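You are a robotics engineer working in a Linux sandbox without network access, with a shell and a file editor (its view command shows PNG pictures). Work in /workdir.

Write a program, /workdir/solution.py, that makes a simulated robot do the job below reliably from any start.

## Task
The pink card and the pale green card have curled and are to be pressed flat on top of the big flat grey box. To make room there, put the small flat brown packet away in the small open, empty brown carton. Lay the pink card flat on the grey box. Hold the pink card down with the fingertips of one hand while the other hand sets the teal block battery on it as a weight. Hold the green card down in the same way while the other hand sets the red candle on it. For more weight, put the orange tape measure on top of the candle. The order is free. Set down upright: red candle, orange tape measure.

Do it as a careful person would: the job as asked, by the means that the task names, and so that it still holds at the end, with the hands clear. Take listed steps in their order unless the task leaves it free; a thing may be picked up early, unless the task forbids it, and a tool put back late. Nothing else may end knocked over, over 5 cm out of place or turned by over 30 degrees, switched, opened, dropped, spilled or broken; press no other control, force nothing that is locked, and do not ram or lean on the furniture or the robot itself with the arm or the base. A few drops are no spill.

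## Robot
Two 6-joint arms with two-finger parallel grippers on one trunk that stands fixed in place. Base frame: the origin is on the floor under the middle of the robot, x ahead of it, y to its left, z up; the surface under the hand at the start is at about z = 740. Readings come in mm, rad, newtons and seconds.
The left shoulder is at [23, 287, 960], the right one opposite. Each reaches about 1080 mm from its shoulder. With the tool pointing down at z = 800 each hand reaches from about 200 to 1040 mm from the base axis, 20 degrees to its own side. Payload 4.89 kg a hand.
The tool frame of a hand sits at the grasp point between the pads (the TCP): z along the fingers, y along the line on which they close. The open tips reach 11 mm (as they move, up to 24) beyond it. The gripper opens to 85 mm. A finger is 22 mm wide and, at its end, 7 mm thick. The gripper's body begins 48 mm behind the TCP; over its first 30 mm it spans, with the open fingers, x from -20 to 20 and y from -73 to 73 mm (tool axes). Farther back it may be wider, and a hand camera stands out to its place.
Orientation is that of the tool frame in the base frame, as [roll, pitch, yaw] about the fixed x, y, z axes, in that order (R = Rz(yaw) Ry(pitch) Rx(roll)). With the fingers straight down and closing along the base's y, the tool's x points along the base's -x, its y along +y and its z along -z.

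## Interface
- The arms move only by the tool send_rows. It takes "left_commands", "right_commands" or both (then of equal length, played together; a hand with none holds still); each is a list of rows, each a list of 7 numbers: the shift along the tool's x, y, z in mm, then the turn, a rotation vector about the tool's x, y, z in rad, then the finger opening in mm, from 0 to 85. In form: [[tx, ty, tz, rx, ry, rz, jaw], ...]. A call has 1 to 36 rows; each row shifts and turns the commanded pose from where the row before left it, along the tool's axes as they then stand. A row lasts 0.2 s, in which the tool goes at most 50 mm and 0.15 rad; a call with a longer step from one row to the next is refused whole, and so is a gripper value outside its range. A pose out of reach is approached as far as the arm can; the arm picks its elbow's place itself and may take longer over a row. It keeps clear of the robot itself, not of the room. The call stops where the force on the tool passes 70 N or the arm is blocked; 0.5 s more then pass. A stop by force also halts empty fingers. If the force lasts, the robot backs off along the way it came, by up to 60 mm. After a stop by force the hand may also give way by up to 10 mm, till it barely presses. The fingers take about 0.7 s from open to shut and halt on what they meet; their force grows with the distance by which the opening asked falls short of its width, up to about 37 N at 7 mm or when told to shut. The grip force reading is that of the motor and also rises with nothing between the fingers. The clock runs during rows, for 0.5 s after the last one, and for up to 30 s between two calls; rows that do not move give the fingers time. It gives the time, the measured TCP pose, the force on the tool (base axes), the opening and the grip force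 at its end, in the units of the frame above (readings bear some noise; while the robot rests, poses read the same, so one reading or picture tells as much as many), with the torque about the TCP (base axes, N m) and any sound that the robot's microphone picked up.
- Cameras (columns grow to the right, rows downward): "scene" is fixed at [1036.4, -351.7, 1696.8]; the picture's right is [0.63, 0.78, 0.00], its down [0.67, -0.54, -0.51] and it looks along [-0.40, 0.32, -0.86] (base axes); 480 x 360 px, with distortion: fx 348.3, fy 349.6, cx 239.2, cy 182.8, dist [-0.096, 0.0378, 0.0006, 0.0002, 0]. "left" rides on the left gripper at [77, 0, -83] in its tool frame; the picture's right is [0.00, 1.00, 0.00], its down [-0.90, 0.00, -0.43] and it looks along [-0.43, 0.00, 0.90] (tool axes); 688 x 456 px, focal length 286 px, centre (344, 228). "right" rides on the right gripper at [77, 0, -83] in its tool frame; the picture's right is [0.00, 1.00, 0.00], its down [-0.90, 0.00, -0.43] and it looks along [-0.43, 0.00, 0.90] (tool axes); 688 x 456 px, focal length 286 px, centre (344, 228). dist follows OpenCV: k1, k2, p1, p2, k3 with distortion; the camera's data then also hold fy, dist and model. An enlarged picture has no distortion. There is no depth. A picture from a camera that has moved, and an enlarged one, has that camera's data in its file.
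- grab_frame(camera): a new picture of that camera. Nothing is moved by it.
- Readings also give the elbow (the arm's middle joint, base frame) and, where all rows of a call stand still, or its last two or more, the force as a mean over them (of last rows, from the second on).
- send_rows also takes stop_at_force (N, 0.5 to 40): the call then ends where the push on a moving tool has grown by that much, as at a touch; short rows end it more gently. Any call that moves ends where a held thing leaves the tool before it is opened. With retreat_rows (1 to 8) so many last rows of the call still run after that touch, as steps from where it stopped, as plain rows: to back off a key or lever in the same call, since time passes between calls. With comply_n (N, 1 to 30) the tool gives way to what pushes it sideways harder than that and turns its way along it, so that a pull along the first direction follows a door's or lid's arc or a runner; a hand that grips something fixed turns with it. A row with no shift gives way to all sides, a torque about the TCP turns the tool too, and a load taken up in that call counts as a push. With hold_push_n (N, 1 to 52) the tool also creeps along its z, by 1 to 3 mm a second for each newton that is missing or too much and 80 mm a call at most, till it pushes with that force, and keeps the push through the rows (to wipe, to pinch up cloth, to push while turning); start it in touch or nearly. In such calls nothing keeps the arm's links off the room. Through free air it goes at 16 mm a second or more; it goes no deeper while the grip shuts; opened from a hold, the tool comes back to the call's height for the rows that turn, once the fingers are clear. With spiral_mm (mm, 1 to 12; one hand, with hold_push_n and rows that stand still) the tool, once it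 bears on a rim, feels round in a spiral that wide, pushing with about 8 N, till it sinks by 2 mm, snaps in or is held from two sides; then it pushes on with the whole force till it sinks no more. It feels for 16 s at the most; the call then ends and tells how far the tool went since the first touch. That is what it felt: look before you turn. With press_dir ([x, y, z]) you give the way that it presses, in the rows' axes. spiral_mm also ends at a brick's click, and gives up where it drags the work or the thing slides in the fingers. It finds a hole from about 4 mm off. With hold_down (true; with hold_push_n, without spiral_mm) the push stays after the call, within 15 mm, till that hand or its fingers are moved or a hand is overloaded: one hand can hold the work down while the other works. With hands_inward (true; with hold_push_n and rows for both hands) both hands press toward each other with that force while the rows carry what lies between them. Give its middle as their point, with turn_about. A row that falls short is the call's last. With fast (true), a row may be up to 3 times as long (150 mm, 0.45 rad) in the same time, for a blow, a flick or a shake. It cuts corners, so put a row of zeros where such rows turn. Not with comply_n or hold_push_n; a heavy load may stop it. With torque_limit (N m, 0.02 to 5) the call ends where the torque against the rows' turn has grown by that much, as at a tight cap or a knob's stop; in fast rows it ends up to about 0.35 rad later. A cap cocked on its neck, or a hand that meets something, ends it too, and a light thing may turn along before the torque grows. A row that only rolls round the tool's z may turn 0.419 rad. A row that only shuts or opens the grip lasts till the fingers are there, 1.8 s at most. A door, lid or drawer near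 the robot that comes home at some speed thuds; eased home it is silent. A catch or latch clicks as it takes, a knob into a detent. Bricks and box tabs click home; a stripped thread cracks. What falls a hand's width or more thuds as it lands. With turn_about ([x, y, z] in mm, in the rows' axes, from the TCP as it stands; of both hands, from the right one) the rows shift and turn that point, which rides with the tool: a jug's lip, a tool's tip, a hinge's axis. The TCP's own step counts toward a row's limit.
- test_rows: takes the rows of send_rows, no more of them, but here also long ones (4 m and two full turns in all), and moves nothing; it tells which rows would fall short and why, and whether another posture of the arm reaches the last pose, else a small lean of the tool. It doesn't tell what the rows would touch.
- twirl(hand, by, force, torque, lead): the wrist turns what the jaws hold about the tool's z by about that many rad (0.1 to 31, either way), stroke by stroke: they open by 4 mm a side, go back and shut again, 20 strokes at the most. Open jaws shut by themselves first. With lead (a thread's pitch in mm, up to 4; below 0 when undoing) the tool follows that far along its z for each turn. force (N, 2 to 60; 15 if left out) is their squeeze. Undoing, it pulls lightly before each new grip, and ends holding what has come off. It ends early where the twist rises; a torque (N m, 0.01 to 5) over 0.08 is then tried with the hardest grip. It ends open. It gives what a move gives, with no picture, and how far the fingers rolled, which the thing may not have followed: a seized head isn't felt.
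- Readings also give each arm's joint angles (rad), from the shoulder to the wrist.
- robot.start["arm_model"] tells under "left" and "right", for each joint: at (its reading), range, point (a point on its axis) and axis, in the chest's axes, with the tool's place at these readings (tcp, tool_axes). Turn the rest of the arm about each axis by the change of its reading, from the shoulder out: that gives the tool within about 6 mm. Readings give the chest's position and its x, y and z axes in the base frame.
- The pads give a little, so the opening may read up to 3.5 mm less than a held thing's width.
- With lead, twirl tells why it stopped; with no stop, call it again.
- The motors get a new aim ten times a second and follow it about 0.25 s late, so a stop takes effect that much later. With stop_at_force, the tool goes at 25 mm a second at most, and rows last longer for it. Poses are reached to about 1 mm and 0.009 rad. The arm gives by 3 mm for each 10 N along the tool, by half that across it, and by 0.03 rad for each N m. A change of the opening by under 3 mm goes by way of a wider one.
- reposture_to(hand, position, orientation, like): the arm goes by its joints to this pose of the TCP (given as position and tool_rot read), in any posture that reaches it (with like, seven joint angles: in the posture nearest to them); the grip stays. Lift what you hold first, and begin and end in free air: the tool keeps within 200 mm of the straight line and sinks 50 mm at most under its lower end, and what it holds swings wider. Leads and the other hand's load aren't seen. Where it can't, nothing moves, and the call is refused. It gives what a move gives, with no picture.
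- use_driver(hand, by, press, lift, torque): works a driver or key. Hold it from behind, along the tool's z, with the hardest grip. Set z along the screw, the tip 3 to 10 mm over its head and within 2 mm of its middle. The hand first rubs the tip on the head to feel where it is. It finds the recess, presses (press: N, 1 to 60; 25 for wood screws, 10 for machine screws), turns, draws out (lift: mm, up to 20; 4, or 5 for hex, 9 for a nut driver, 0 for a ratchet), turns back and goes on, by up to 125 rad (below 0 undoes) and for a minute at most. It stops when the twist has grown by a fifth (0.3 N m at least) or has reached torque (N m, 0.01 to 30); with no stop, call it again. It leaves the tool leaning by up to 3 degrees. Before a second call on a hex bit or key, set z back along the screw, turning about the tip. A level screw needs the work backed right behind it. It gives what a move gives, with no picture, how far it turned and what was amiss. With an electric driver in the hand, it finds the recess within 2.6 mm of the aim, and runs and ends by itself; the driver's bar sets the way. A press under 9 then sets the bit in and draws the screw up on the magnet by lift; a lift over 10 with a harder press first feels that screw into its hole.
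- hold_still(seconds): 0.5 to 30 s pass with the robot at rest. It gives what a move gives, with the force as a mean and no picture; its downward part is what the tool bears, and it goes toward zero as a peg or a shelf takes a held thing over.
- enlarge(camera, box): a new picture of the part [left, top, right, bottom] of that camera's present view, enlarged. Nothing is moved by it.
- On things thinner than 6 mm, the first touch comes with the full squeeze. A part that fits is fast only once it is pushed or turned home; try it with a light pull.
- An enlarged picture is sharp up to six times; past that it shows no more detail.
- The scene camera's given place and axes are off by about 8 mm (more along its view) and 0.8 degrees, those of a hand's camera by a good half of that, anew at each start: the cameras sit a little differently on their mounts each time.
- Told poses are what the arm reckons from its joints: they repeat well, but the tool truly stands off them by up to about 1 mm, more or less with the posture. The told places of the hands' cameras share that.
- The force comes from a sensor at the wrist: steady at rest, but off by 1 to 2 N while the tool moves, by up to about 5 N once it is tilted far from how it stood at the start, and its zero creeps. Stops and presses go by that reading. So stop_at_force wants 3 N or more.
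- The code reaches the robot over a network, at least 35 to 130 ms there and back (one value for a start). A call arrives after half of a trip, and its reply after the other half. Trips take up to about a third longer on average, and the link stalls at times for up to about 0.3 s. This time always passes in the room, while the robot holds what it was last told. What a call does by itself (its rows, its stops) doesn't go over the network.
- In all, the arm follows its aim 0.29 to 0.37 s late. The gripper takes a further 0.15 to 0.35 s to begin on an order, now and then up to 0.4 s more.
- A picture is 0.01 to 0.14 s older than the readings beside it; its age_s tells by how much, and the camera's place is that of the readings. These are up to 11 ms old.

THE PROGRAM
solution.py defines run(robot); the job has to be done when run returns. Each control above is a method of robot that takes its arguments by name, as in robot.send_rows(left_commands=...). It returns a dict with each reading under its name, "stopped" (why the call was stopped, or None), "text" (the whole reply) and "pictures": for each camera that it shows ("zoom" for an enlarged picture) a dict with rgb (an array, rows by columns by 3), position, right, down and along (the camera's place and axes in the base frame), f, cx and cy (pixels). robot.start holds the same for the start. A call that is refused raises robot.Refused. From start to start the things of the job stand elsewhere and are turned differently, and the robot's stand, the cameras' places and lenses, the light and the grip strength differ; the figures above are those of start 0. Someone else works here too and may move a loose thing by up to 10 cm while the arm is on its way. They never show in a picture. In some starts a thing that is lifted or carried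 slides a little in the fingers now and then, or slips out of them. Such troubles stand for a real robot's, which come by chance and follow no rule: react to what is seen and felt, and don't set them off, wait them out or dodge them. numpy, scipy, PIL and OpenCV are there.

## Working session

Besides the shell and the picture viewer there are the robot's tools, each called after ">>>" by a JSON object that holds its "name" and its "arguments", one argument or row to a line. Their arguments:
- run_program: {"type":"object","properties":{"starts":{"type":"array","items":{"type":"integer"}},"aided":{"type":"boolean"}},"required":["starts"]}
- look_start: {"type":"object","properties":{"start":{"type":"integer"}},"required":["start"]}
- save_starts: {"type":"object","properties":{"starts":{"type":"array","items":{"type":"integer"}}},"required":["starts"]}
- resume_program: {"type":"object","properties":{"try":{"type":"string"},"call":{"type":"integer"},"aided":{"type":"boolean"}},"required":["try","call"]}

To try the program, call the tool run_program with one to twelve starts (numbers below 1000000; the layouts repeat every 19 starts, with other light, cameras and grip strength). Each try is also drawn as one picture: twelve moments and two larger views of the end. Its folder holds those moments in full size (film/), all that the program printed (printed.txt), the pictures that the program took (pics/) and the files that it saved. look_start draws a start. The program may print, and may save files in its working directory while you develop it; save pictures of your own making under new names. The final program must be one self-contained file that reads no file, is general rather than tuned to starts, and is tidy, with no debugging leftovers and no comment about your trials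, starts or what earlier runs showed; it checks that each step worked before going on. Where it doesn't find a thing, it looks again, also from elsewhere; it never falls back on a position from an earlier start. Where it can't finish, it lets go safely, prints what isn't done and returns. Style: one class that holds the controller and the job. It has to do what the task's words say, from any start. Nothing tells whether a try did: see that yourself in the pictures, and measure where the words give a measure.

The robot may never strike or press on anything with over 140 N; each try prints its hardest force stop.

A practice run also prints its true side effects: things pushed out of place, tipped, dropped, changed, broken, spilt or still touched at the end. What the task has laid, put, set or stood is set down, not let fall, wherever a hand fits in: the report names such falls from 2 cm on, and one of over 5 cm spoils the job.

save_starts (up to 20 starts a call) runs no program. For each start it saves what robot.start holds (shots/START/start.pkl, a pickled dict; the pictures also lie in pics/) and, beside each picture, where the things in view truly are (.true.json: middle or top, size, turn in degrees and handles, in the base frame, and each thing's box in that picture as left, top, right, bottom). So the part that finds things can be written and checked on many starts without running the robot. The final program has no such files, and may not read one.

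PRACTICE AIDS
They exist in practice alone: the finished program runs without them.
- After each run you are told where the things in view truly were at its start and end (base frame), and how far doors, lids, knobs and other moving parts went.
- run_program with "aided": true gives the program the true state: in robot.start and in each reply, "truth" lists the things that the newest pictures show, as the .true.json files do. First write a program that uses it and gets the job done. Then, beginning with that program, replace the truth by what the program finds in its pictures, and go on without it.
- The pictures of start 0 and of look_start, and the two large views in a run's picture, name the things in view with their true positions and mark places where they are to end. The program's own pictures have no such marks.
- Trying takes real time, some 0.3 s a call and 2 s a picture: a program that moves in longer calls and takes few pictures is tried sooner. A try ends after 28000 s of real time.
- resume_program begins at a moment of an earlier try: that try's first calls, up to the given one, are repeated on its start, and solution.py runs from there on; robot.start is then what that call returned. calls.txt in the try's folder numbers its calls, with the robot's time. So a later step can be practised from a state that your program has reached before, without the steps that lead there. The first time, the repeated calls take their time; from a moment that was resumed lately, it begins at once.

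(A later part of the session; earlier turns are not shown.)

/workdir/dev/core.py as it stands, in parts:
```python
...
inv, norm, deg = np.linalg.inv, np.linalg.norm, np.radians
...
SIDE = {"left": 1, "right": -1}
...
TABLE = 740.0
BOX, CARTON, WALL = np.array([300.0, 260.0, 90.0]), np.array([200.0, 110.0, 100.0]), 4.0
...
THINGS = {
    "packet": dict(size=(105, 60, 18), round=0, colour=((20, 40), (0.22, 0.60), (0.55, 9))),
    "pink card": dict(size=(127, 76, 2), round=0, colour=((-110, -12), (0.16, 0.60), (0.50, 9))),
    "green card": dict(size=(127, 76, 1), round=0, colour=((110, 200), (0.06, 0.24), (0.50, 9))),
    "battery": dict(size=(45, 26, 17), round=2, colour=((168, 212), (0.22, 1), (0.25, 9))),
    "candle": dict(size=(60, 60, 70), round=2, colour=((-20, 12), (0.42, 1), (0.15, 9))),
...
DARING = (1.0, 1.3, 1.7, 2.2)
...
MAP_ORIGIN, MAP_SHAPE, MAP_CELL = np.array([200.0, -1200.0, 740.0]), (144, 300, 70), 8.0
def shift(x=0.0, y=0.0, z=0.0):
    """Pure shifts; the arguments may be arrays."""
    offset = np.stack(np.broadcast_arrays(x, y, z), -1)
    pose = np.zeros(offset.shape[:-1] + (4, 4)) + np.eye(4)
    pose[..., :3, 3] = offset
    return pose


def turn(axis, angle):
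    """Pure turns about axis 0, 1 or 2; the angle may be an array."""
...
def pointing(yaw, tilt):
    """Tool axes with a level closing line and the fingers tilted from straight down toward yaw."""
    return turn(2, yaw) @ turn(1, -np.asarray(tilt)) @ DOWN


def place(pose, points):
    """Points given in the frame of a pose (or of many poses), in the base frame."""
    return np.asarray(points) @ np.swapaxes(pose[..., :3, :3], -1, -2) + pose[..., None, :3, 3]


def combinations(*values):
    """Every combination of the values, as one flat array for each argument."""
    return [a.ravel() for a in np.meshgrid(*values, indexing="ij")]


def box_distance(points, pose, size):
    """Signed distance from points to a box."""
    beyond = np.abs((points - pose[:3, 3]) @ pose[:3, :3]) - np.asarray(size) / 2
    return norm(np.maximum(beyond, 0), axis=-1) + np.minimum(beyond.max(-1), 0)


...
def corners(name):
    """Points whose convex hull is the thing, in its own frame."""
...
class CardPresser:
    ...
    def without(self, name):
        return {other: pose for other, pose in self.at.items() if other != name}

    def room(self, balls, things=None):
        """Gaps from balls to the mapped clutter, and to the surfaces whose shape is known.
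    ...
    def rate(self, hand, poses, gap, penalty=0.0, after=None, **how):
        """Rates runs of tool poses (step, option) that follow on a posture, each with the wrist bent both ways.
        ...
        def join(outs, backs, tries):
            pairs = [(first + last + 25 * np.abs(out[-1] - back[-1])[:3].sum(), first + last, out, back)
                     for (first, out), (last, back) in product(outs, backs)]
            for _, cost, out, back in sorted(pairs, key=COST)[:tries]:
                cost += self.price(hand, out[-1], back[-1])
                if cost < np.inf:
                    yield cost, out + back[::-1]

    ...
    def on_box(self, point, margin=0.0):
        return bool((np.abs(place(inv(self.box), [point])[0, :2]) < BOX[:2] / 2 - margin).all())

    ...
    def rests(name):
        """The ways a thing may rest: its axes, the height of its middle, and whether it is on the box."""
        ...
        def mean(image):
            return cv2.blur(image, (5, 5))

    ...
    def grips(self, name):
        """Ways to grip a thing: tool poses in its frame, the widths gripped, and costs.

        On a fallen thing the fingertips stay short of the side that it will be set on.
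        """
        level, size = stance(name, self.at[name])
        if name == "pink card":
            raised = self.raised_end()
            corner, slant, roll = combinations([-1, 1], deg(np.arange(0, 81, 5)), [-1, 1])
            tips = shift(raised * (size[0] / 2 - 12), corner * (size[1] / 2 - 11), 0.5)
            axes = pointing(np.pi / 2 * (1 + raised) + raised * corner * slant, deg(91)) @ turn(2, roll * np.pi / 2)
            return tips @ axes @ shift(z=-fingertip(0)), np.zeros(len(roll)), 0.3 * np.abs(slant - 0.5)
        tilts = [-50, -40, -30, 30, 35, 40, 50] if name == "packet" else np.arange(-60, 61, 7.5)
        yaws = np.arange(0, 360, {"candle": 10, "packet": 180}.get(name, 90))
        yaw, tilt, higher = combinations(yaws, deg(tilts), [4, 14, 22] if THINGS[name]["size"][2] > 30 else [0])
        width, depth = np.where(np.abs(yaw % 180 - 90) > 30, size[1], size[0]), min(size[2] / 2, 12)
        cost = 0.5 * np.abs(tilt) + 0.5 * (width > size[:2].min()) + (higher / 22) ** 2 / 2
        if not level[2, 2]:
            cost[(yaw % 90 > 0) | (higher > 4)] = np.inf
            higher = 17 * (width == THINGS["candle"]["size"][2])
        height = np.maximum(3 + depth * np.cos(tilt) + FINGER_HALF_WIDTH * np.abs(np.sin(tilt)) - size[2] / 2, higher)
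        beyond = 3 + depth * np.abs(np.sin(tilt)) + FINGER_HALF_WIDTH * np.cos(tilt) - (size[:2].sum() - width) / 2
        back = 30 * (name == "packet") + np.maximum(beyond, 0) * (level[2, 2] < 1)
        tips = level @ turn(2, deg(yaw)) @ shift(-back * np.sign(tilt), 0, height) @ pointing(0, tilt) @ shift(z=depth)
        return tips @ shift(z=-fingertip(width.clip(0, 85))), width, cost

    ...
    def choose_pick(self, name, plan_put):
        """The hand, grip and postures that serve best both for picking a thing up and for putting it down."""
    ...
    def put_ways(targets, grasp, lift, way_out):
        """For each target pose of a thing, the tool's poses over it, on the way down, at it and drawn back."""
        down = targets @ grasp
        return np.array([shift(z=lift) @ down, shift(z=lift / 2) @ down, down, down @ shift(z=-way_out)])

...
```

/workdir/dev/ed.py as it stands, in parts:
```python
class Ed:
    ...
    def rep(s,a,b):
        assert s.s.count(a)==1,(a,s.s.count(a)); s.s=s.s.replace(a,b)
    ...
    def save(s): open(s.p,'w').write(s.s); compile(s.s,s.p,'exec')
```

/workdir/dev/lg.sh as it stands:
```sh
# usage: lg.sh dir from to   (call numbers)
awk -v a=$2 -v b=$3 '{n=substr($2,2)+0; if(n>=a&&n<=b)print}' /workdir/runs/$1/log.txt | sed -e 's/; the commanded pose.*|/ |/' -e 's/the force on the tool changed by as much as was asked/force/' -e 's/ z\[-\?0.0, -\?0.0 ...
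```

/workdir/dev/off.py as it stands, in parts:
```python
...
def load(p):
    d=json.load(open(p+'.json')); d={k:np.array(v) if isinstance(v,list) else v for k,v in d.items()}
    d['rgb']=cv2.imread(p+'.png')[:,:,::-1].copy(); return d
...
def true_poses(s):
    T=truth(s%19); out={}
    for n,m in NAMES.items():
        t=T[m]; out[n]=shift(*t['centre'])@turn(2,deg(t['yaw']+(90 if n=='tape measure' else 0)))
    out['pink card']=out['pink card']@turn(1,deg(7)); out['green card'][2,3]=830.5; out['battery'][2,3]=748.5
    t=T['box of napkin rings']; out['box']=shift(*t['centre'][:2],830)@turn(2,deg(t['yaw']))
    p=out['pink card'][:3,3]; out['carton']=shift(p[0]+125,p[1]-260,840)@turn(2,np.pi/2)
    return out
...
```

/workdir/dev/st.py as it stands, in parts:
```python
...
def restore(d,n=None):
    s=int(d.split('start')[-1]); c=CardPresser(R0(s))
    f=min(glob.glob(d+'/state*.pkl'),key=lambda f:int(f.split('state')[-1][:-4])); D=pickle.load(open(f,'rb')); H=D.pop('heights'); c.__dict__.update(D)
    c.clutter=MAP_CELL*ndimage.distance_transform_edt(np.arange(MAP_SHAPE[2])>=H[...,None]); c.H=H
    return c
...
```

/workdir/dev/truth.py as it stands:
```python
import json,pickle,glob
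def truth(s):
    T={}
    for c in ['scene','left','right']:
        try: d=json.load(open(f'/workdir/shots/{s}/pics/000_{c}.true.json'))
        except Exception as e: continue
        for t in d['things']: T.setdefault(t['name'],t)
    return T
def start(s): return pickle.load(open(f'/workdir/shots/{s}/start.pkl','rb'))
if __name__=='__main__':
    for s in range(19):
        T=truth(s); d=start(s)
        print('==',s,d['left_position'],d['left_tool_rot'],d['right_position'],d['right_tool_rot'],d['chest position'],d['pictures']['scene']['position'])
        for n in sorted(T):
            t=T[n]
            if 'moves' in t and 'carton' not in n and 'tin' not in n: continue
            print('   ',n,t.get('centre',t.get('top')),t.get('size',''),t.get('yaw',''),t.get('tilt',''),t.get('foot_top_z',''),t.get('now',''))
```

```bash
cd /workdir/dev; cat > spk.py <<'E'
from st import *
for f in sorted(glob.glob('clouds/*.pkl')):
    d='../runs/'+f[7:-4]; c=restore(d); points=pickle.load(open(f,'rb')).astype(float)
    cx,cy=true_poses(int(d.split('start')[-1]))['pink card'][:2,3]
    points=points[points[:,2]>TABLE+135]
    for pose,size in c.walls: points=points[box_distance(points,c.carton@pose,size)>20]
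    cells = np.round((points - MAP_ORIGIN) / MAP_CELL).astype(int)
    count = np.zeros(MAP_SHAPE); np.add.at(count, tuple(cells.T), 1)
    lab = ndimage.label(count, np.ones((3, 3, 3)))[0]
    w = np.bincount(lab.ravel(), count.ravel())
    out=[]
    for k in np.flatnonzero((w>=45)&(w<1500)):
        m=lab[tuple(cells.T)]==k; P=points[m]; mid=P.mean(0)-(cx,cy,TABLE)
        if mid[0]>600 or abs(mid[1]-100)>850: continue
        big=points[(w[lab[tuple(cells.T)]]>=45)&~m]
        dist=cKDTree(big[:,:2]).query(P[:,:2])[0].min()
        if dist>25: out.append('%s n%d e%s d%d'%(mid.round().astype(int).tolist(),w[k],np.ptp(P,axis=0).round().astype(int).tolist(),dist))
    print(f[7:-4],' | '.join(out))
E
python3 spk.py | sed 's/, /,/g'
```

```text
008_start23 [-80,301,149] n259 e[32,112,34] d244 | [186,-292,150] n47 e[13,30,31] d115
008_start25 [-79,286,151] n485 e[25,103,31] d246
008_start26 [-77,282,149] n297 e[31,58,34] d268
008_start27 [-193,-12,254] n67 e[10,40,19] d263 | [-82,298,158] n515 e[32,115,36] d248 | [61,-227,478] n47 e[9,10,14] d196
008_start29 [-83,299,157] n762 e[31,124,38] d236 | [210,737,299] n729 e[57,128,22] d39
008_start30 [-80,291,150] n473 e[32,117,32] d244 | [82,-604,366] n173 e[32,16,18] d28 | [180,-599,368] n85 e[31,14,17] d67 | [326,-598,367] n261 e[53,19,10] d66
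008_start31 [-81,289,151] n498 e[29,120,32] d248 | [192,806,298] n305 e[48,48,29] d47 | [212,-586,367] n221 e[62,31,19] d47 | [213,730,293] n113 e[19,40,20] d29
008_start33 [-86,309,151] n408 e[33,120,30] d242 | [-22,-504,194] n76 e[13,23,24] d30
008_start34 [-82,297,154] n672 e[28,134,37] d241 | [83,-601,367] n258 e[44,19,17] d25
008_start35 [-82,303,146] n298 e[32,111,25] d251
008_start36 [-81,286,146] n405 e[32,104,30] d253
008_start37 [-80,287,153] n481 e[26,96,35] d253
010_start38 [-82,294,152] n825 e[39,135,33] d246 | [158,-569,364] n55 e[14,10,18] d41
010_start39 [-86,305,150] n393 e[27,122,27] d245 | [526,193,463] n59 e[16,14,17] d122
010_start40 [-85,296,153] n986 e[35,129,37] d236 | [175,791,307] n74 e[16,17,20] d26 | [211,753,295] n190 e[25,57,23] d26
010_start41 [-78,281,152] n374 e[25,84,41] d260
010_start43 [-82,287,153] n1134 e[39,126,40] d239
010_start45 [-79,283,150] n363 e[30,95,29] d255 | [197,806,300] n441 e[50,51,24] d49
010_start46 [-84,303,154] n636 e[25,123,34] d246 | [179,801,303] n124 e[14,24,17] d35 | [366,69,472] n83 e[11,19,10] d106
010_start47 [-81,293,153] n877 e[33,128,38] d238 | [160,-564,369] n49 e[17,15,13] d31
010_start49 [-82,313,150] n556 e[37,110,40] d245 | [-20,-507,189] n165 e[15,37,31] d43
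010_start51 [-86,307,152] n1410 e[39,137,37] d234 | [183,-11,482] n46 e[11,25,11] d276 | [515,786,158] n472 e[97,96,85] d41 | [481,914,153] n111 e[15,54,41] d38 | [511,-327,263] n922 e[40,75,249] d28 | [517,-229,364] n66 e[43,30,34] d28
010_start52 [-83,302,148] n610 e[38,128,28] d246
010_start54 [-86,304,155] n536 e[34,129,34] d246 | [449,-361,424] n81 e[19,21,15] d45
011_start58 [-84,304,152] n327 e[25,120,22] d248 | [48,937,139] n397 e[114,51,16] d29 | [172,869,284] n485 e[75,49,41] d35
011_start59 [-85,298,154] n938 e[35,133,31] d243
011_start61 [-84,298,151] n305 e[28,114,29] d247 | [105,-604,362] n134 e[28,17,14] d31
011_start62 [-82,292,159] n876 e[36,132,40] d239 | [203,787,295] n520 e[58,96,27] d50
011_start64 [-79,284,151] n457 e[36,114,34] d247
011_start65 [-85,303,154] n530 e[24,110,32] d243 | [361,72,472] n73 e[13,27,9] d98 | [555,333,348] n57 e[24,9,31] d74
011_start66 [-83,299,153] n922 e[38,132,35] d246 | [321,-597,367] n175 e[46,19,16] d45 | [368,200,483] n57 e[24,34,16] d160
011_start68 [-82,296,155] n688 e[31,133,35] d243
011_start69 [-80,294,150] n632 e[32,113,34] d243 | [81,-601,367] n191 e[31,18,19] d26 | [328,-598,366] n261 e[52,16,10] d27 | [340,-555,367] n69 e[35,14,15] d27
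011_start70 [-84,302,155] n1423 e[37,144,40] d230 | [212,802,294] n46 e[15,23,10] d35
011_start71 [-84,308,155] n645 e[29,125,40] d242 | [183,-498,366] n182 e[45,43,27] d46 | [207,-425,364] n207 e[58,13,14] d46
011_start73 [-84,304,154] n813 e[36,133,35] d246
013_start76 [-83,298,154] n886 e[37,123,36] d245
013_start79 [-89,359,158] n49 e[13,31,22] d27 | [-78,279,150] n289 e[27,69,30] d27 | [338,198,485] n63 e[21,21,16] d182 | [593,646,217] n62 e[57,18,41] d25
013_start81 [-82,290,155] n1231 e[40,136,40] d237 | [285,-90,465] n47 e[13,12,14] d186 | [560,-210,364] n104 e[25,60,32] d26
013_start82 [-81,295,154] n571 e[34,129,34] d245 | [133,-601,367] n332 e[132,15,19] d28
013_start84 [-87,306,158] n530 e[24,111,32] d243
013_start86 [-82,299,156] n783 e[30,128,37] d242 | [196,795,301] n268 e[47,36,23] d55
013_start87 [-129,-236,413] n54 e[3,19,13] d214 | [-80,291,148] n507 e[37,119,32] d248 | [140,861,291] n108 e[24,43,32] d28
013_start89 [-85,301,153] n1393 e[37,132,37] d235 | [175,797,300] n46 e[11,19,16] d46 | [262,-87,464] n48 e[15,14,17] d202
013_start91 [-79,282,149] n369 e[26,73,32] d267
013_start92 [-84,302,151] n696 e[33,130,29] d249
013_start93 [-80,292,149] n481 e[32,106,28] d245 | [200,825,298] n259 e[51,56,21] d50 | [257,-111,441] n55 e[3,19,10] d215
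013_start94 [-79,287,150] n437 e[30,82,32] d260 | [88,-600,367] n294 e[53,19,21] d25 | [324,-596,367] n352 e[59,21,17] d77 | [373,200,478] n55 e[23,28,23] d159
```

```bash
cd /workdir/dev; ls ../runs/013_start87/film; cat ../runs/013_start91/printed.txt; bash lg.sh 013_start91 34 75 190 | head -50; grep -h track_carton ../runs/013_start87/log.txt; python3 -c "
from off import *
print([k for k in truth(11) if 'carton' in k]); print(truth(11)['small brown carton left flap'] if 'small brown carton left flap' in truth(11) else '')
ims=[cv2.imread('../runs/013_start%d/film.png'%s)[600:] for s in (87,91)]
cv2.imwrite('a.png',np.vstack(ims))"
```

```text
00_0s.png
01_18s.png
02_61s.png
03_94s.png
04_120s.png
05_147s.png
06_187s.png
07_227s.png
08_268s.png
09_325s.png
10_383s.png
11_446s.png
the packet slipped out of the fingers
the right arm did not arrive: stopped in row 1 (right hand): the held thing left the tool; the commanded pose is now the measured one
the battery slipped out of the fingers
The job is done.
#34 =travel right <[622, 76.7, 898.1] y-9 z[0.49, -0.08, -0.87]> gap 85.0 q[ 0.66 0.64 1.55 2.57 1.94 -2.39]
#36 =track packet True <[681.3, 68, 839] y171> [0.54]
#36 =settle 1.79
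#39 =set_jaw 45.00 right <[647.4, 73.9, 856.1] y-10 z[0.5, -0.09, -0.86]> gap 60.0
#40 !! take RuntimeError('the packet slipped out of the fingers') 
#40 work_on packet . 1
#40 find packet
#40 make_way right [[ 0.34 0.67 1.06 1.73 1.57 -0.18]]
#41 stop: stopped in row 1 (right hand): the held thing left the tool | []
#41 !! make_way RuntimeError('the right arm did not arrive: stopped in row 1 (right hand): the held thing left the tool; the commanded pose is now the measured one') 
#41 work_on packet . 2
#41 find packet
#41 make_way right [[ 0.34 0.67 1.06 1.73 1.57 -0.18]]
#43 =travel left <[724.7, 43.2, 986.4] y150 z[0, 0, -1]> gap 85.0 q[ 0.34 0.67 1.06 1.73 1.57 -0.19]
#44 =track packet True <[679.4, 65.4, 839] y-9> [0.40]
#44 make_way left [[ 0.35 0.73 1.03 1.68 1.14 -1.76]]
#46 =travel right <[681.4, 59.3, 976.6] y-60 z[-0.21, 0.37, -0.91]> gap 85.0 q[ 0.35 0.73 1.03 1.68 1.14 -1.76]
#47 =track packet True <[679.9, 65.7, 839] y170> [0.62]
#48 =travel left <[572.6, 127.5, 1036] y150 z[0.61, -0.35, -0.71]> gap 85.0 q[ 0.19 0.04 2.2 3. 1.34 -0.24]
#49 =track packet True <[679.8, 65.5, 839] y-9> [0.86]
#49 stow_packet
#49 take packet .
#49 make_way left A
#51 =travel right <[621.1, 75.2, 897.5] y171 z[0.49, -0.08, -0.87]> gap 85.0 q[0.66 0.64 1.56 2.57 1.94 0.75]
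#53 =track packet True <[683.4, 68.6, 839] y-9> [0.44]
#53 =settle 4.67
#56 =set_jaw 45.00 right <[648.8, 73.9, 855.9] y171 z[0.49, -0.08, -0.87]> gap 60.0
#57 carry right . .
#58 =travel right <[560.8, -367.9, 962.9] y168 z[-0.47, -0.37, -0.8]> gap 60.0 q[0.01 0.4 1.55 1.41 1.94 0.22]
#59 =track_carton <[558, -358.3, 840] y90>
#59 =settle 4.35
#62 stop: stopped in row 13 (right hand): force | []
#62 =touch_down -1.95 right <[556, -366.7, 834.6] y167 z[-0.48, -0.36, -0.8]> gap 60.0
#63 =set_jaw 85.00 right <[556, -366.7, 834.6] y167 z[-0.48, -0.36, -0.8]> gap 84.7
#65 =track_carton <[554.1, -362.1, 840] y90>
#65 work_on pink card . 0
#65 lay_card
#65 find pink card
#66 =travel right <[543.8, -99.8, 970] y180 z[-0.42, -0.01, -0.91]> gap 84.7 q[0.3 0.46 1.4 1.44 1.45 0.28]
#67 =track pink card True <[437.1, -98.9, 858.4] y-0 z[0.09, -0.06, 0.99]> [0.40]
#68 =travel right <[429.8, -102.8, 996] y-150 z[0.36, 0.21, -0.91]> gap 84.7 q[ 0.4 -0.14 2.27 2.56 1.52 -0.11]
#69 =track pink card True <[435, -99.4, 854.5] y0 z[0.1, -0.04, 0.99]> [0.74]
#69 take pink card . .
#69 make_way right A
#71 =travel left <[334.6, -30.6, 865.9] y-130 z[0.76, -0.64, -0.09]> gap 25.6 q[ 0.83 0.38 2.42 1.14 -1.7 -1.53]
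#72 =travel right <[494.8, -135.1, 993] y-30 z[-0.62, 0.36, -0.7]> gap 84.7 q[ 0.11 0.37 1.54 1.22 1.14 -2.66]
#73 =track pink card True <[438.7, -104, 858.2] y1 z[0.1, 0.03, 0.99]> [0.37]
#73 =track pink card True <[435.3, -99.6, 853.2] y-0 z[0.11, -0.03, 0.99]> [1.00]
  87.0 #49      =track_carton <[558.0, -360.0, 840.0] y90 z[0.0, 0.0, 1.0]>
  97.4 #54    =track_carton <[556.0, -360.0, 840.0] y90 z[0.0, 0.0, 1.0]>
['small brown carton inside', 'small brown carton left flap']
{'name': 'small brown carton left flap', 'centre': [496.0, -360.0, 885.0], 'handles': [[488.0, -360.0, 930.0]], 'moves': 'turns', 'axis': [0.0, -1.0, 0.0], 'pivot': [505.0, -360.0, 841.0], 'now': 100.1, 'shut_open': [0.0, 150.0], 'box': [116, 117, 168, 147]}
```

View /workdir/dev/a.png

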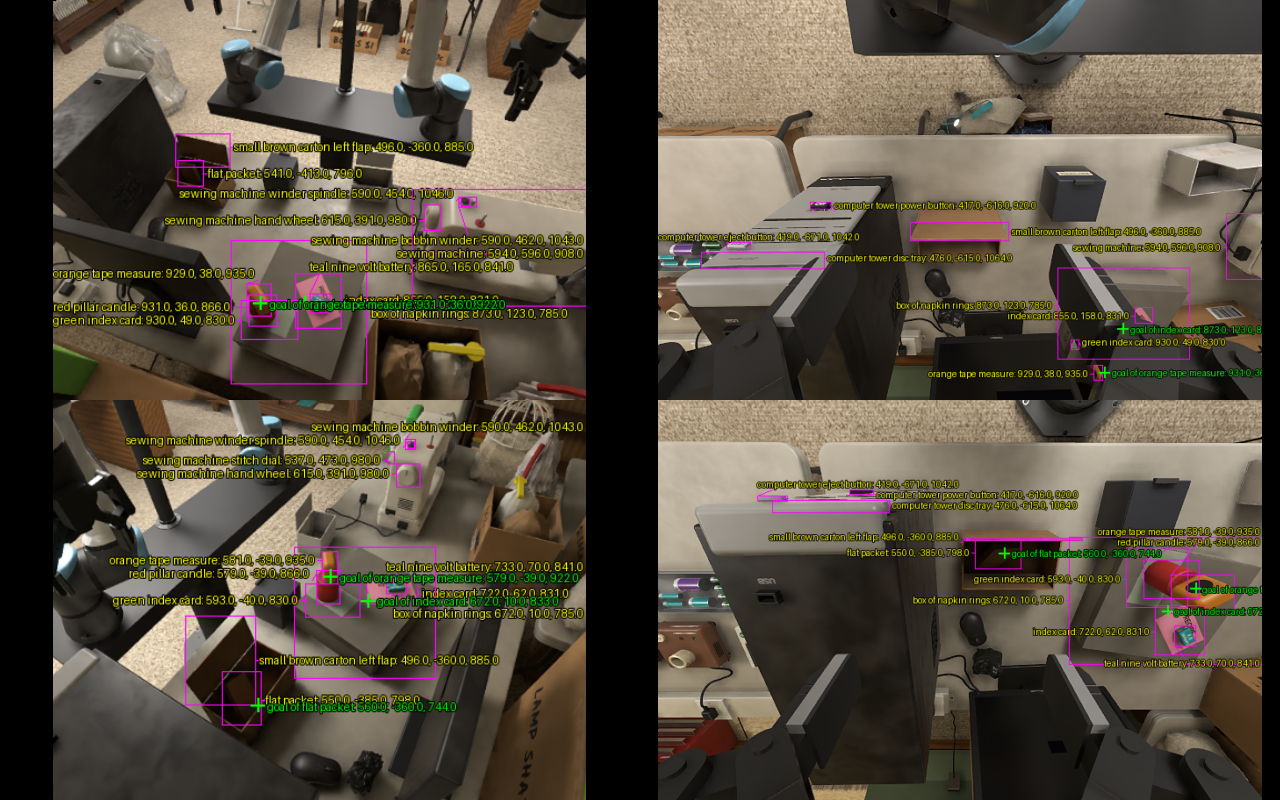

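```bash
cd /workdir/dev; grep -E '^(39|40|41) ' ../runs/013_start82/texts.txt | cut -c1-700; grep -h -A3 'carry' ../runs/01[013]_*/log.txt | grep -m0 x; for d in ../runs/01[13]_*; do echo -n "$(basename $d) "; awk '/stow_packet/{f=1} /lay_card/{f=0} f&&/=touch_down/' $d/log.txt | cut -c14-140 | tail -1; echo; done | grep -v '^$'; cat fake.py all.sh; python3 -c "
from off import *
print(truth(11)['small brown carton inside'])"
```

```text
39 send_rows {} time: 60.3 left_position: [684.8, 143.7, 855.2] left_tool_rot: [-3.137, -0.529, -0.061] left_force: [0.2, -0.6, 1.3] left_mean force: [-0.01, -0.85, 1.27] left_moment: [0.11, 0.07, 0.1] left_finger_gap: 60.1 left_finger_force: 27.9 left_joint angles: [0.257, 0.555, 0.0, 1.915, 2.99, 1.676, -2.972] left_elbow: [275.0, 356.1, 1321.0] right_position: [622.2, -176.2, 1300.1] right_tool_rot: [3.138, 0.178, -2.706] right_force: [0.5, 0.4, 0.2] right_mean force: [0.43, 0.31, 0.5] right_moment: [-0.06, 0.07, 0.01] right_finger_gap: 85.3 right_finger_force: 0.2 right_joint angles: [0.168, 0.218, 0.0, 0.97, 1.358, 1.52, -0.264] right_elbow: [149.0, -397.9, 1375.2] left joints allow a t
40 send_rows {} time: 62.1 left_position: [685.1, 144.5, 909.6] left_tool_rot: [-3.141, -0.52, -0.066] left_force: [-0.4, -1.3, -0.1] left_moment: [0.15, -0.03, 0.1] left_finger_gap: 60.1 left_finger_force: 27.5 left_joint angles: [0.251, 0.452, 0.0, 1.883, 2.848, 1.662, -2.981] left_elbow: [237.9, 366.9, 1342.2] right_position: [622.2, -176.1, 1300.2] right_tool_rot: [3.138, 0.178, -2.706] right_force: [0.1, 0.0, 0.7] right_moment: [0.0, 0.04, 0.0] right_finger_gap: 85.3 right_finger_force: 0.0 right_joint angles: [0.168, 0.218, 0.0, 0.97, 1.358, 1.52, -0.264] right_elbow: [149.0, -397.9, 1375.2] left joints allow a turn about the tool's z of: [0.0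, -5.934] chest position: [-0.1, 0.1, 960.0
41 send_rows {} time: 68.6 left_position: [574.4, -308.5, 957.6] left_tool_rot: [2.7, 0.318, -0.163] left_force: [0.3, -1.0, 0.1] left_moment: [0.15, 0.0, -0.08] left_finger_gap: 45.2 left_finger_force: 0.2 left_joint angles: [0.663, 1.068, 0.0, 0.489, 1.506, 1.035, -2.583] left_elbow: [349.0, 184.7, 1165.1] right_position: [622.5, -176.0, 1300.0] right_tool_rot: [3.138, 0.178, -2.706] right_force: [0.7, 0.4, 0.6] right_moment: [-0.05, 0.08, 0.0] right_finger_gap: 85.3 right_finger_force: 0.2 right_joint angles: [0.168, 0.218, 0.0, 0.97, 1.358, 1.52, -0.264] right_elbow: [149.0, -397.9, 1375.2] left joints allow a turn about the tool's z of: [0.349, -5.585] chest position: [0.1, 0.2, 960.0] 
011_start58  =touch_down -0.73 right <[512.8, -383.3, 833.4] y176 z[-0.46, -0.13, -0.88]> gap 59.9 F[-0.9, 0.3, 1.2]
011_start59  =touch_down -0.96 left <[601.5, -323.5, 833.6] y-6 z[-0.23, -0.4, -0.89]> gap 60.1 F[0.6, -0.8, 0.7]
011_start61 
011_start62  =touch_down 0.17 right <[654.9, -372.0, 833.5] y-10 z[-0.39, -0.36, -0.84]> gap 60.1 F[-1.6, -0.8, 2.3]
011_start64  =touch_down 0.78 left <[548.9, -369.3, 835.0] y-6 z[-0.23, -0.4, -0.89]> gap 60.1 F[-1.1, -0.2, 1.3]
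011_start65  =touch_down 2.46 left <[550.5, 40.5, 830.9] y-0 z[-0.4, 0.0, -0.92]> gap 60.1 F[-0.9, 0.9, 2.5]
011_start66  =touch_down 0.71 right <[605.2, -418.5, 837.8] y-12 z[-0.48, -0.36, -0.8]> gap 60.1 F[2.0, 0.6, 1.7]
011_start68  =touch_down 0.00 right <[555.5, -372.4, 834.4] y-10 z[-0.39, -0.36, -0.85]> gap 59.9 F[0.8, 0.8, 1.1]
011_start69  =touch_down 0.04 right <[553.1, -373.5, 833.3] y-10 z[-0.39, -0.37, -0.84]> gap 59.8 F[0.4, -2.6, 1.5]
011_start70 
011_start71  =touch_down -0.23 right <[499.4, -603.8, 831.9] y-4 z[-0.39, -0.13, -0.91]> gap 60.0 F[-0.9, -0.5, 0.4]
011_start73  =touch_down -1.99 right <[508.3, -380.3, 832.6] y176 z[-0.47, -0.12, -0.87]> gap 59.8 F[0.1, -0.6, 1.5]
013_start76  =touch_down 0.27 right <[604.2, -419.8, 836.4] y-13 z[-0.47, -0.35, -0.81]> gap 60.0 F[-0.5, 0.1, 1.0]
013_start79  =touch_down 0.46 left <[551.3, -317.9, 833.6] y-10 z[-0.39, -0.37, -0.84]> gap 60.1 F[0.6, -0.4, 1.6]
013_start81  =touch_down -0.27 right <[654.4, -375.5, 832.8] y-10 z[-0.38, -0.37, -0.84]> gap 60.1 F[-1.5, 0.8, 1.3]
013_start82 
013_start84  =touch_down 0.29 left <[552.2, 40.4, 829.7] y-0 z[-0.39, 0.01, -0.92]> gap 60.0 F[1.0, 0.1, 1.8]
013_start86  =touch_down 0.55 left <[608.3, -271.0, 834.7] y-9 z[-0.39, -0.39, -0.84]> gap 60.0 F[0.5, -0.7, 1.5]
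013_start87  =touch_down 16.10 right <[554.4, -369.1, 849.3] y-10 z[-0.39, -0.37, -0.84]> gap 60.0 F[-0.1, -0.7, 1.1]
013_start89  =touch_down 0.42 right <[750.7, -367.7, 833.4] y-10 z[-0.39, -0.37, -0.84]> gap 60.1 F[2.0, -0.4, 2.1]
013_start91  =touch_down -1.95 right <[556.0, -366.7, 834.6] y167 z[-0.48, -0.36, -0.8]> gap 60.0 F[1.3, 1.1, 0.9]
013_start92  =touch_down 3.42 right <[504.1, -420.9, 839.4] y168 z[-0.47, -0.35, -0.81]> gap 60.1 F[0.3, 0.4, 0.9]
013_start93  =touch_down -0.24 right <[551.2, -367.1, 833.0] y-10 z[-0.39, -0.37, -0.84]> gap 60.1 F[2.4, -0.6, 1.7]
013_start94  =touch_down 3.98 right <[552.6, -369.8, 837.7] y-10 z[-0.38, -0.38, -0.84]> gap 60.0 F[-1.3, -0.6, 0.0]
from off import *
import warnings; warnings.simplefilter("ignore")
import traceback
def room_points(src=16):
    M=pickle.load(open(f'/workdir/dev/M{src}.pkl','rb')); P=M['P']; P=P[P[:,2]>780]
    K=[(M['box']@shift(z=-45),BOX,26),(M['box'],(270,230,50),20)]+[(p,THINGS[n]['size'],26) for n,p in M['at'].items() if n!='pink card']
    for p,z,m in K: P=P[box_distance(P,p,z)>m]
    return P-true_poses(src)['pink card'][:3,3]*(1,1,0)
ROOM=None
def tdist(name,P,pose):
    if name!='candle': return box_distance(P,pose,THINGS[name]['size'])
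    L=place(inv(pose),P); return np.hypot(np.maximum(norm(L[:,:2],axis=1)-30,0),np.maximum(np.abs(L[:,2])-35,0))
class Fake:
    class Refused(Exception): pass
    def __init__(s,n):
        s.start=start(n%19); s.q={h:np.delete(s.start[h+'_joint angles'],2) for h in SIDE}; s.jaw={h:85. for h in SIDE}; s.t=0; s.c=None
        s.log=[]; s.following=0; s.gaps={}; s.lg={}; s.shut={}; s.high={}; s.fr=99; s.worst=(999,); s.arms=(999,)
        cx,cy=true_poses(n)['pink card'][:2,3]
        s.obs=[(n_,shift(cx+x,cy+y,740+z[2]/2)@turn(2,deg(a)),z) for n_,x,y,z,a in [('tower',192,-512,(180,416,377),-89),('monitor',535,-145,(385,60,380),-87),('sewing',166,696,(417,140,308),-86),('tin',16,0,(88,88,103),0)]]
    def reply(s,stopped=None):
        r={'stopped':stopped}
        for h in SIDE:
            T=CardPresser.links(h,s.q[h])[-1]; r[h+'_position']=T[:3,3]; r[h+'_tool_rot']=Rotation.from_matrix(T[:3,:3]).as_euler('xyz')
            r[h+'_joint angles']=np.insert(s.q[h],2,0); r[h+'_finger_gap']=s.gap(h)
        return r
    def gap(s,h):
        j=s.jaw[h]
        return 2.3 if j==0 else j+14.5 if s.shut.get(h)==j else j
    def check(s):
        B={h:s.c.balls(h,s.q[h],s.gap(h))[7:] for h in SIDE}
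        for h in SIDE:
            for n,p,z in s.obs:
                d=(box_distance(B[h][:,:3],p,z)-B[h][:,3])
                if n=='tin': d=d+10
                b=B[h][d.argmin()]; s.worst=min(s.worst,(round(d.min()),n[:3],h[0],int(d.argmin())+7))
        for h in SIDE:
            if s.c.held[h]:
                p=(CardPresser.links(h,s.q[h])[-1]@inv(s.c.held[h][1]))[:3,3]; n=s.c.held[h][0][:3]; s.high[n]=max(s.high.get(n,0),int(p[2]-740)); s.fr=min(s.fr,int(p[0]-s.c.front))
                s.lg[n]=min(s.lg.get(n,999),int(np.min(tdist(s.c.held[h][0],B[OTHER[h]][:,:3],CardPresser.links(h,s.q[h])[-1]@inv(s.c.held[h][1]))-B[OTHER[h]][:,3])))
                if s.following: s.gaps[n]=min(s.gaps.get(n,999),int(np.min(s.c.room(s.c.load_balls(h,s.q[h])))))
        d=ball_distance(B['left'],B['right']).min()
        if d<s.arms[0]: s.arms=(round(d),round(s.t),([f.name for f in traceback.extract_stack()[3:-4]][-7:],int(ball_distance(B['left'],B['right']).argmin())+7-ARM,int(ball_distance(B['right'],B['left']).argmin())+7-ARM,s.gap('left'),s.gap('right')) if d<8 else '')
    def send_rows(s,left_commands=None,right_commands=None,**o):
        for h,R in (('left',left_commands),('right',right_commands)):
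            if R is None: continue
            T=CardPresser.links(h,s.q[h])[-1]; assert len(R)<=36
            for r in R:
                r=np.array(r); assert norm(r[:3])<=50 and norm(r[3:6])<=.15,r
                T=T@screw(r[:6]); s.jaw[h]=r[6]
                Q=np.array([CardPresser.solve(h,T,f) for f in (1,-1)]); d=np.nan_to_num(np.abs(Q-s.q[h]).max(1),nan=99)
                if d.min()>.5: print('  JUMP',h,d,s.q[h]); return s.reply('short')
                s.q[h]=Q[d.argmin()]; s.t+=max(.2,norm(r[:3])/25 if 'stop_at_force' in o else 0); s.check()
        s.t+=.6; return s.reply()
    def hold_still(s,seconds): s.t+=seconds; return s.reply()
    def reposture_to(s,hand,position,orientation,like):
        s.q[hand]=np.delete(like,2); s.t+=2; s.log.append('REPOSTURE'); return s.reply()
class Dry(CardPresser):
    def survey(s):
        global ROOM
        if ROOM is None: ROOM=room_points(int(__import__("os").environ.get("SRC",16)))
        s.robot.c=s
        if s.clutter is not None: s.robot.log.append('RESURVEY'); s.look_round(); return
        T=true_poses(s.n); s.box=T.pop('box'); s.carton=T.pop('carton'); s.at=T; s.centre=T['pink card'][:2,3]+(0,100); s.front=min(p[0,3] for p in T.values())-20
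        P=ROOM+T['pink card'][:3,3]*(1,1,0); cells=(P-MAP_ORIGIN)/MAP_CELL
        if __import__('os').environ.get('LIE'):
            rng=np.random.default_rng(s.n); s.done={'packet'}; T.pop('packet'); g=T['green card']
            for k in range(99):
                p=s.box@shift(*rng.uniform(-60,60,2),1)@turn(2,rng.uniform(0,3))
                if min(box_distance(place(p,corners('pink card')),g,(127,76,1)).min(),box_distance(place(g,corners('pink card')),p,(127,76,1)).min(),norm(p[:2,3]-g[:2,3])-100)>10: break
            T['pink card']=p; c0=true_poses(s.n)['pink card']
            for n in BASES:
                ax,h,_=[r for r in s.rests(n) if not r[2]][rng.integers(1,2 if n=='candle' else 3)]
                T[n]=shift(*T[n][:2,3],h)@turn(2,rng.uniform(0,7))@ax
            if __import__('os').environ['LIE']=='2':
                T['battery']=shift(*T['battery'][:2,3],748.5)@turn(2,rng.uniform(0,7))@turn(0,np.pi); s.done|={'candle','tape measure'}
                T['candle']=T['green card']@shift(z=35.5); T['tape measure']=T['candle']@shift(z=69)
            P=ROOM+c0[:3,3]*(1,1,0); cells=(P-MAP_ORIGIN)/MAP_CELL
        s.snap=lambda h:{'pose':s.tool(h)@CAM}
        s.look_round()
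        s.build_map(P[((cells>(1,1,5))&(cells<np.subtract(MAP_SHAPE,(1,1,8)))).all(1)])
    def track(s,name,views,trust=0): return .36*len(views)
    def set_jaw(s,hand,opening):
        s.robot.shut[hand]=opening if opening<s.jaw[hand]-20 else None
        return super().set_jaw(hand,opening)
    def put_back(s,hand):
        s.robot.log.append('PARKD'); n=s.held[hand][0]; super().put_back(hand); s.robot.log.append('D%s'%s.at[n][:3,2].round(1))
    def follow(s,*a):
        s.robot.following=1
        try: super().follow(*a)
        finally: s.robot.following=0
    def track_carton(s,*a): pass
    def check_grasp(s,*a): pass
    def touch_down(s,hand,goal,**k): s.line(hand,goal,4,stop_at_force=4); return 0.
    def approach(s,choose,ways,look,alone=False):
        def ch():
            r=choose()
            if r:
                T=s.links(r[0],r[2][1])[-1]; z=T[:3,2]
                s.robot.log.append('%s(t%.0f y%.0f%s%s)'%(r[0][0].upper(),np.degrees(np.arccos(min(1,-z[2]))),np.degrees(np.arctan2(z[1],z[0])) if z[2]>-.999 else 0,' F' if r[2][0,4]<0 else '',(' cu' if T[2,0]>.1 else '')+(' D%.1f'%s.daring if s.daring>1 else '')))
            return r
        return super().approach(ch,ways,look,alone)
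def go(n,cls=Dry):
    r=Fake(n); c=cls(r); c.n=n; t=time.time()
    try: c.do_job()
    except Exception: traceback.print_exc()
    print(n,'cpu %.0f rt %.0f'%(time.time()-t,r.t),r.worst,r.arms,list(r.lg.values())[2:],list(r.gaps.values()),r.fr,' '.join(x for x in r.log if __import__('os').environ.get('V') or 'D' in x or 'SURV' in x),flush=True)
    return c
if __name__=='__main__':
    for n in sys.argv[1:]: go(int(n))
cd /workdir/dev; export OMP_NUM_THREADS=1
(python3 fake.py 0 1 2 3 4 5 6 7 8 9 > o1.txt 2>&1 & SRC=11 python3 fake.py 10 11 12 13 14 15 16 17 18 > o2.txt 2>&1; wait; cat o1.txt o2.txt | grep -v "job is done")
{'name': 'small brown carton inside', 'top': [560.0, -360.0, 744.0], 'size': [96.0, 186.0], 'yaw': 0.0}
```

```bash
cd /workdir/dev; cp core.py core_v5.py; cat > ql.py <<'E'
from st import *
import warnings; warnings.simplefilter("ignore")
def ways(self,grasp,L):
    yaw, slope, lean, along = combinations(deg([-90, 90]), deg([38,43,48, 53, 58]), deg([-L,L]), [-24, 0, 24,45])
    free_end_down = turn(1, slope) @ turn(2, np.pi * (grasp[0, 3] > 0))
    off=47-52.5*np.cos(slope)-9*np.sin(slope)
    targets = shift(along) @ turn(1, lean) @ turn(2, yaw) @ shift(off) @ free_end_down
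    lowest = place(targets, corners("packet"))[..., 2].min(1)
    targets = self.carton @ shift(z=WALL - CARTON[2] - lowest) @ targets
    return self.put_ways(targets, grasp, 125.0, 90.0), 0*slope, slope, along
for d in sorted(glob.glob('../runs/013*'))+['../runs/011_start%d'%s for s in (58,59,61,64,66,69,71)]:
    c=restore(d); out=[]
    G=c.grips('packet')[0]
    for L in (0,8,16,24):
        best=(9,)
        for k in range(7):
            W,p,s,a=ways(c,G[k],L)
            for h in SIDE:
                r=c.rate(h,W,85.,p,things=c.without('packet'))
                if r: best=min(best,(round(r[0][0],1),h[0],k,int(round(np.degrees(s[r[0][1]]))),int(a[r[0][1]])))
        out.append(' '.join(map(str,best)))
    print(d[-2:],int(d[-2:])%19,' | '.join(out))
E
python3 ql.py
```

```text
76 0 3.6 r 4 43 24 | 1.2 r 3 58 24 | 1.6 r 3 38 -24 | 0.6 r 3 58 -24
79 3 0.9 l 6 48 24 | 0.7 l 0 58 24 | 0.6 l 0 58 -24 | 0.6 l 0 58 -24
81 5 9 | 1.8 r 3 58 24 | 2.7 r 4 58 0 | 0.8 r 3 58 -24
82 6 1.0 l 5 43 24 | 0.7 l 0 58 24 | 0.7 l 0 58 -24 | 0.6 l 0 58 -24
84 8 0.3 l 0 58 0 | 0.3 l 0 58 24 | 0.4 l 3 58 -24 | 0.5 l 3 58 -24
86 10 0.7 l 6 48 24 | 0.5 l 0 58 24 | 0.5 l 0 58 -24 | 0.4 l 1 53 -24
87 11 5.6 l 3 43 24 | 1.3 l 0 53 24 | 1.1 l 4 38 -24 | 0.7 l 0 58 -24
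89 13 9 | 1.5 r 3 58 24 | 2.3 r 4 58 -24 | 1.0 r 3 58 -24
91 15 5.5 l 3 43 24 | 1.2 l 0 53 24 | 1.0 l 4 38 -24 | 0.7 l 0 58 -24
92 16 3.3 r 5 48 24 | 1.1 r 4 58 24 | 1.7 r 3 38 -24 | 0.6 r 3 58 -24
93 17 5.4 l 3 43 24 | 1.2 l 0 53 24 | 1.0 l 4 38 -24 | 0.7 l 0 58 -24
94 18 5.7 l 3 43 24 | 1.2 l 0 53 24 | 1.0 l 4 38 -24 | 0.7 l 0 58 -24
58 1 2.5 r 4 43 24 | 0.9 r 3 58 24 | 1.5 r 3 58 -24 | 0.5 r 3 58 -24
59 2 2.1 l 4 43 24 | 1.1 l 0 53 24 | 0.9 l 4 38 -24 | 0.6 l 0 58 -24
61 4 3.3 r 4 43 24 | 0.9 r 3 58 24 | 1.3 r 3 58 -24 | 0.7 r 3 58 -24
64 7 5.3 l 3 43 24 | 1.3 l 0 53 24 | 1.1 l 4 38 -24 | 0.7 l 0 58 -24
66 9 4.9 r 5 48 24 | 1.3 r 3 58 24 | 2.1 r 3 38 -24 | 0.6 r 3 58 -24
69 12 5.3 l 3 43 24 | 1.2 l 0 53 24 | 1.0 l 4 38 -24 | 0.7 l 0 58 -24
71 14 0.4 r 0 58 24 | 0.3 r 0 58 0 | 0.3 r 1 58 -24 | 0.4 r 0 58 -24
```

```bash
cd /workdir/dev; cat > mc.py <<'E'
from st import *
import warnings; warnings.simplefilter("ignore")
R=sorted(glob.glob('../runs/013*'))+['../runs/011_start%d'%s for s in (58,59,61,64,66,69,71)]
cases=[]
for d in R[int(sys.argv[1])::2]:
    c=restore(d); rng=np.random.default_rng(int(d[-2:])); A=dict(c.at); out=[]
    for name in ('packet','battery','candle','tape measure'):
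        res=''
        for k in range(8):
            c.at={n:p for n,p in A.items() if n!='packet' or name=='packet'}
            c.origin={name:A[name]}
            goal=c.carton if name=='packet' else c.box if name=='battery' else A['green card']
            while True:
                t=rng.uniform(); xy=A[name][:2,3]*(1-t)+goal[:2,3]*t+rng.normal(0,50,2)
                ways=[r for r in c.rests(name) if not r[2]]; ax,h,_=ways[rng.integers(len(ways))]
                if c.on_box(np.r_[xy,830],-5): continue
                p=shift(*xy,h)@turn(2,rng.uniform(0,7))@ax
                pts=place(p,np.array(list(product((-.5,-.25,0,.25,.5),(-.5,0,.5),(-.5,0,.5))))*THINGS[name]['size']); pts[:,2]=np.maximum(pts[:,2],745)
                cl,kn=c.room(np.c_[pts,np.zeros(len(pts))],c.without(name))
                if cl.min()>1 and kn.min()>1 and box_distance(p[:3,3],c.carton@shift(z=-50),CARTON)>0 and xy[0]>c.front-40: break
            c.at[name]=p
            put=partial(c.plan_put,name,c.carton_ways) if name=='packet' else (lambda *a:(0,))
            for i,c.daring in enumerate(DARING):
                if c.choose_pick(name,put): res+=str(i); break
            else: res+='X'; cases.append((d,name,p))
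        out.append(name[:3]+' '+res)
    print(d[-2:],*out,flush=True)
pickle.dump(cases,open('mc%s.pkl'%sys.argv[1],'wb'))
E
export OMP_NUM_THREADS=1; time (python3 mc.py 0 > o1.txt 2>&1 & python3 mc.py 1 > o2.txt 2>&1; wait); cat o1.txt o2.txt
```

```text
76 pac XX0XXXXX bat 00000000 can 0000X0XX tap 00000000
81 pac XXXXXXXX bat 000000X0 can 00000000 tap 030X0000
84 pac XXXXXXXX bat 00000000 can 00000000 tap 00001020
87 pac X0010000 bat 00200000 can 0XXXX0XX tap 00000000
91 pac XXXXXX0X bat 00000200 can 00000000 tap 00000000
93 pac XXXXXXX0 bat 00000000 can 00000000 tap 00000000
58 pac 2XXXXXXX bat 00000000 can 00000000 tap 00000000
61 pac X13XXXXX bat 00000X30 can 00000000 tap X0000000
66 pac X0X0X3X3 bat 00000000 can 00000000 tap 00000000
71 pac X0XXXXXX bat 00000000 can 00000000 tap 00000000
79 pac XXX1XXXX bat 00000000 can 00000000 tap 00000X00
82 pac XX0XXXXX bat 03000X00 can 00000000 tap 00000000
86 pac 1XXXXX1X bat 00000000 can 00000000 tap 00000000
89 pac XX0X0XXX bat 300000X0 can 00000000 tap 00000000
92 pac 000X0000 bat 00000000 can 000X0200 tap 00000000
94 pac XXX00XXX bat 00000000 can 00000000 tap 00000000
59 pac XXXXXX30 bat 0000X000 can 00000000 tap 00000000
64 pac 0X00XX00 bat 00030030 can 00000000 tap 00000000
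69 pac 3X00X0XX bat 00000200 can 00000100 tap X0000000
real	0m27.696s
user	0m48.840s
sys	0m1.662s
```

```bash
cd /workdir/dev; cat ed.py; cat > e1.py <<'E'
from ed import *
e=Ed()
e.rep('''        tilts = [-50, -40, -30, 30, 35, 40, 50] if name == "packet" else np.arange(-60, 61, 7.5)
        yaws = np.arange(0, 360, {"candle": 10, "packet": 180}.get(name, 90))
        yaw, tilt, higher = combinations(yaws, deg(tilts), [4, 14, 22] if THINGS[name]["size"][2] > 30 else [0])
''','''        tilts = np.arange(-60, 61, 10 if name == "packet" else 7.5)
        yaws = np.arange(0, 360, {"candle": 10, "packet": 180}.get(name, 90))
        yaw, tilt, higher, along = combinations(yaws, deg(tilts), [4, 14, 22] if THINGS[name]["size"][2] > 30 else [0],
                                                [-30, 0, 30] if name == "packet" else [0])
''')
e.rep('''        back = 30 * (name == "packet") + np.maximum(beyond, 0) * (level[2, 2] < 1)
        tips = level @ turn(2, deg(yaw)) @ shift(-back * np.sign(tilt), 0, height) @ pointing(0, tilt) @ shift(z=depth)
''','''        along = along - np.sign(tilt) * np.maximum(beyond, 0) * (level[2, 2] < 1)
        tips = level @ turn(2, deg(yaw)) @ shift(along, 0, height) @ pointing(0, tilt) @ shift(z=depth)
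''')
e.save()
E
python3 e1.py; sed -i "s/put=partial(c.plan_put,name,c.carton_ways) if name=='packet' else (lambda \*a:(0,))/put=lambda *a:(0,)/" mc.py;  export OMP_NUM_THREADS=1; time (python3 mc.py 0 > o1.txt 2>&1 & python3 mc.py 1 > o2.txt 2>&1; wait); cat o1.txt o2.txt | cut -c1-16 | tr '\n' ' '
```

```text
class Ed:
    def __init__(s,p='/workdir/dev/core.py'): s.p=p; s.s=open(p).read()
    def rep(s,a,b):
        assert s.s.count(a)==1,(a,s.s.count(a)); s.s=s.s.replace(a,b)
    def between(s,a,b,new):
        assert s.s.count(a)==1,(a,s.s.count(a)); i=s.s.index(a); j=s.s.index(b,i+1); s.s=s.s[:i]+new+s.s[j:]
    def method(s,name,new):
        import re
        m=re.search(r'(    @staticmethod\n)?    def %s\(.*?\n\n(?=    (def |@|# ---)|\ndef run)'%name,s.s,re.S); s.s=s.s[:m.start()]+new.strip('\n')+('\n\n' if new.strip() else '')+s.s[m.end():]
    def save(s): open(s.p,'w').write(s.s); compile(s.s,s.p,'exec')
76 pac 0001000X  81 pac XXX0XXXX  84 pac XXXXXX00  87 pac 00000000  91 pac 00300000  93 pac 2X0XXXX0  58 pac 00XXX0XX  61 pac X00X2X0X  66 pac X010X300  71 pac 3000000X  79 pac XX01200X  82 pac X0001XX0  86 pac 0XXXXX0X  89 pac 020X012X  92 pac 00000000  94 pac 13X00101  59 pac X000XX00  64 pac 02002000  69 pac 0000X00X  
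real	0m28.184s
user	0m49.476s
sys	0m1.516s
```

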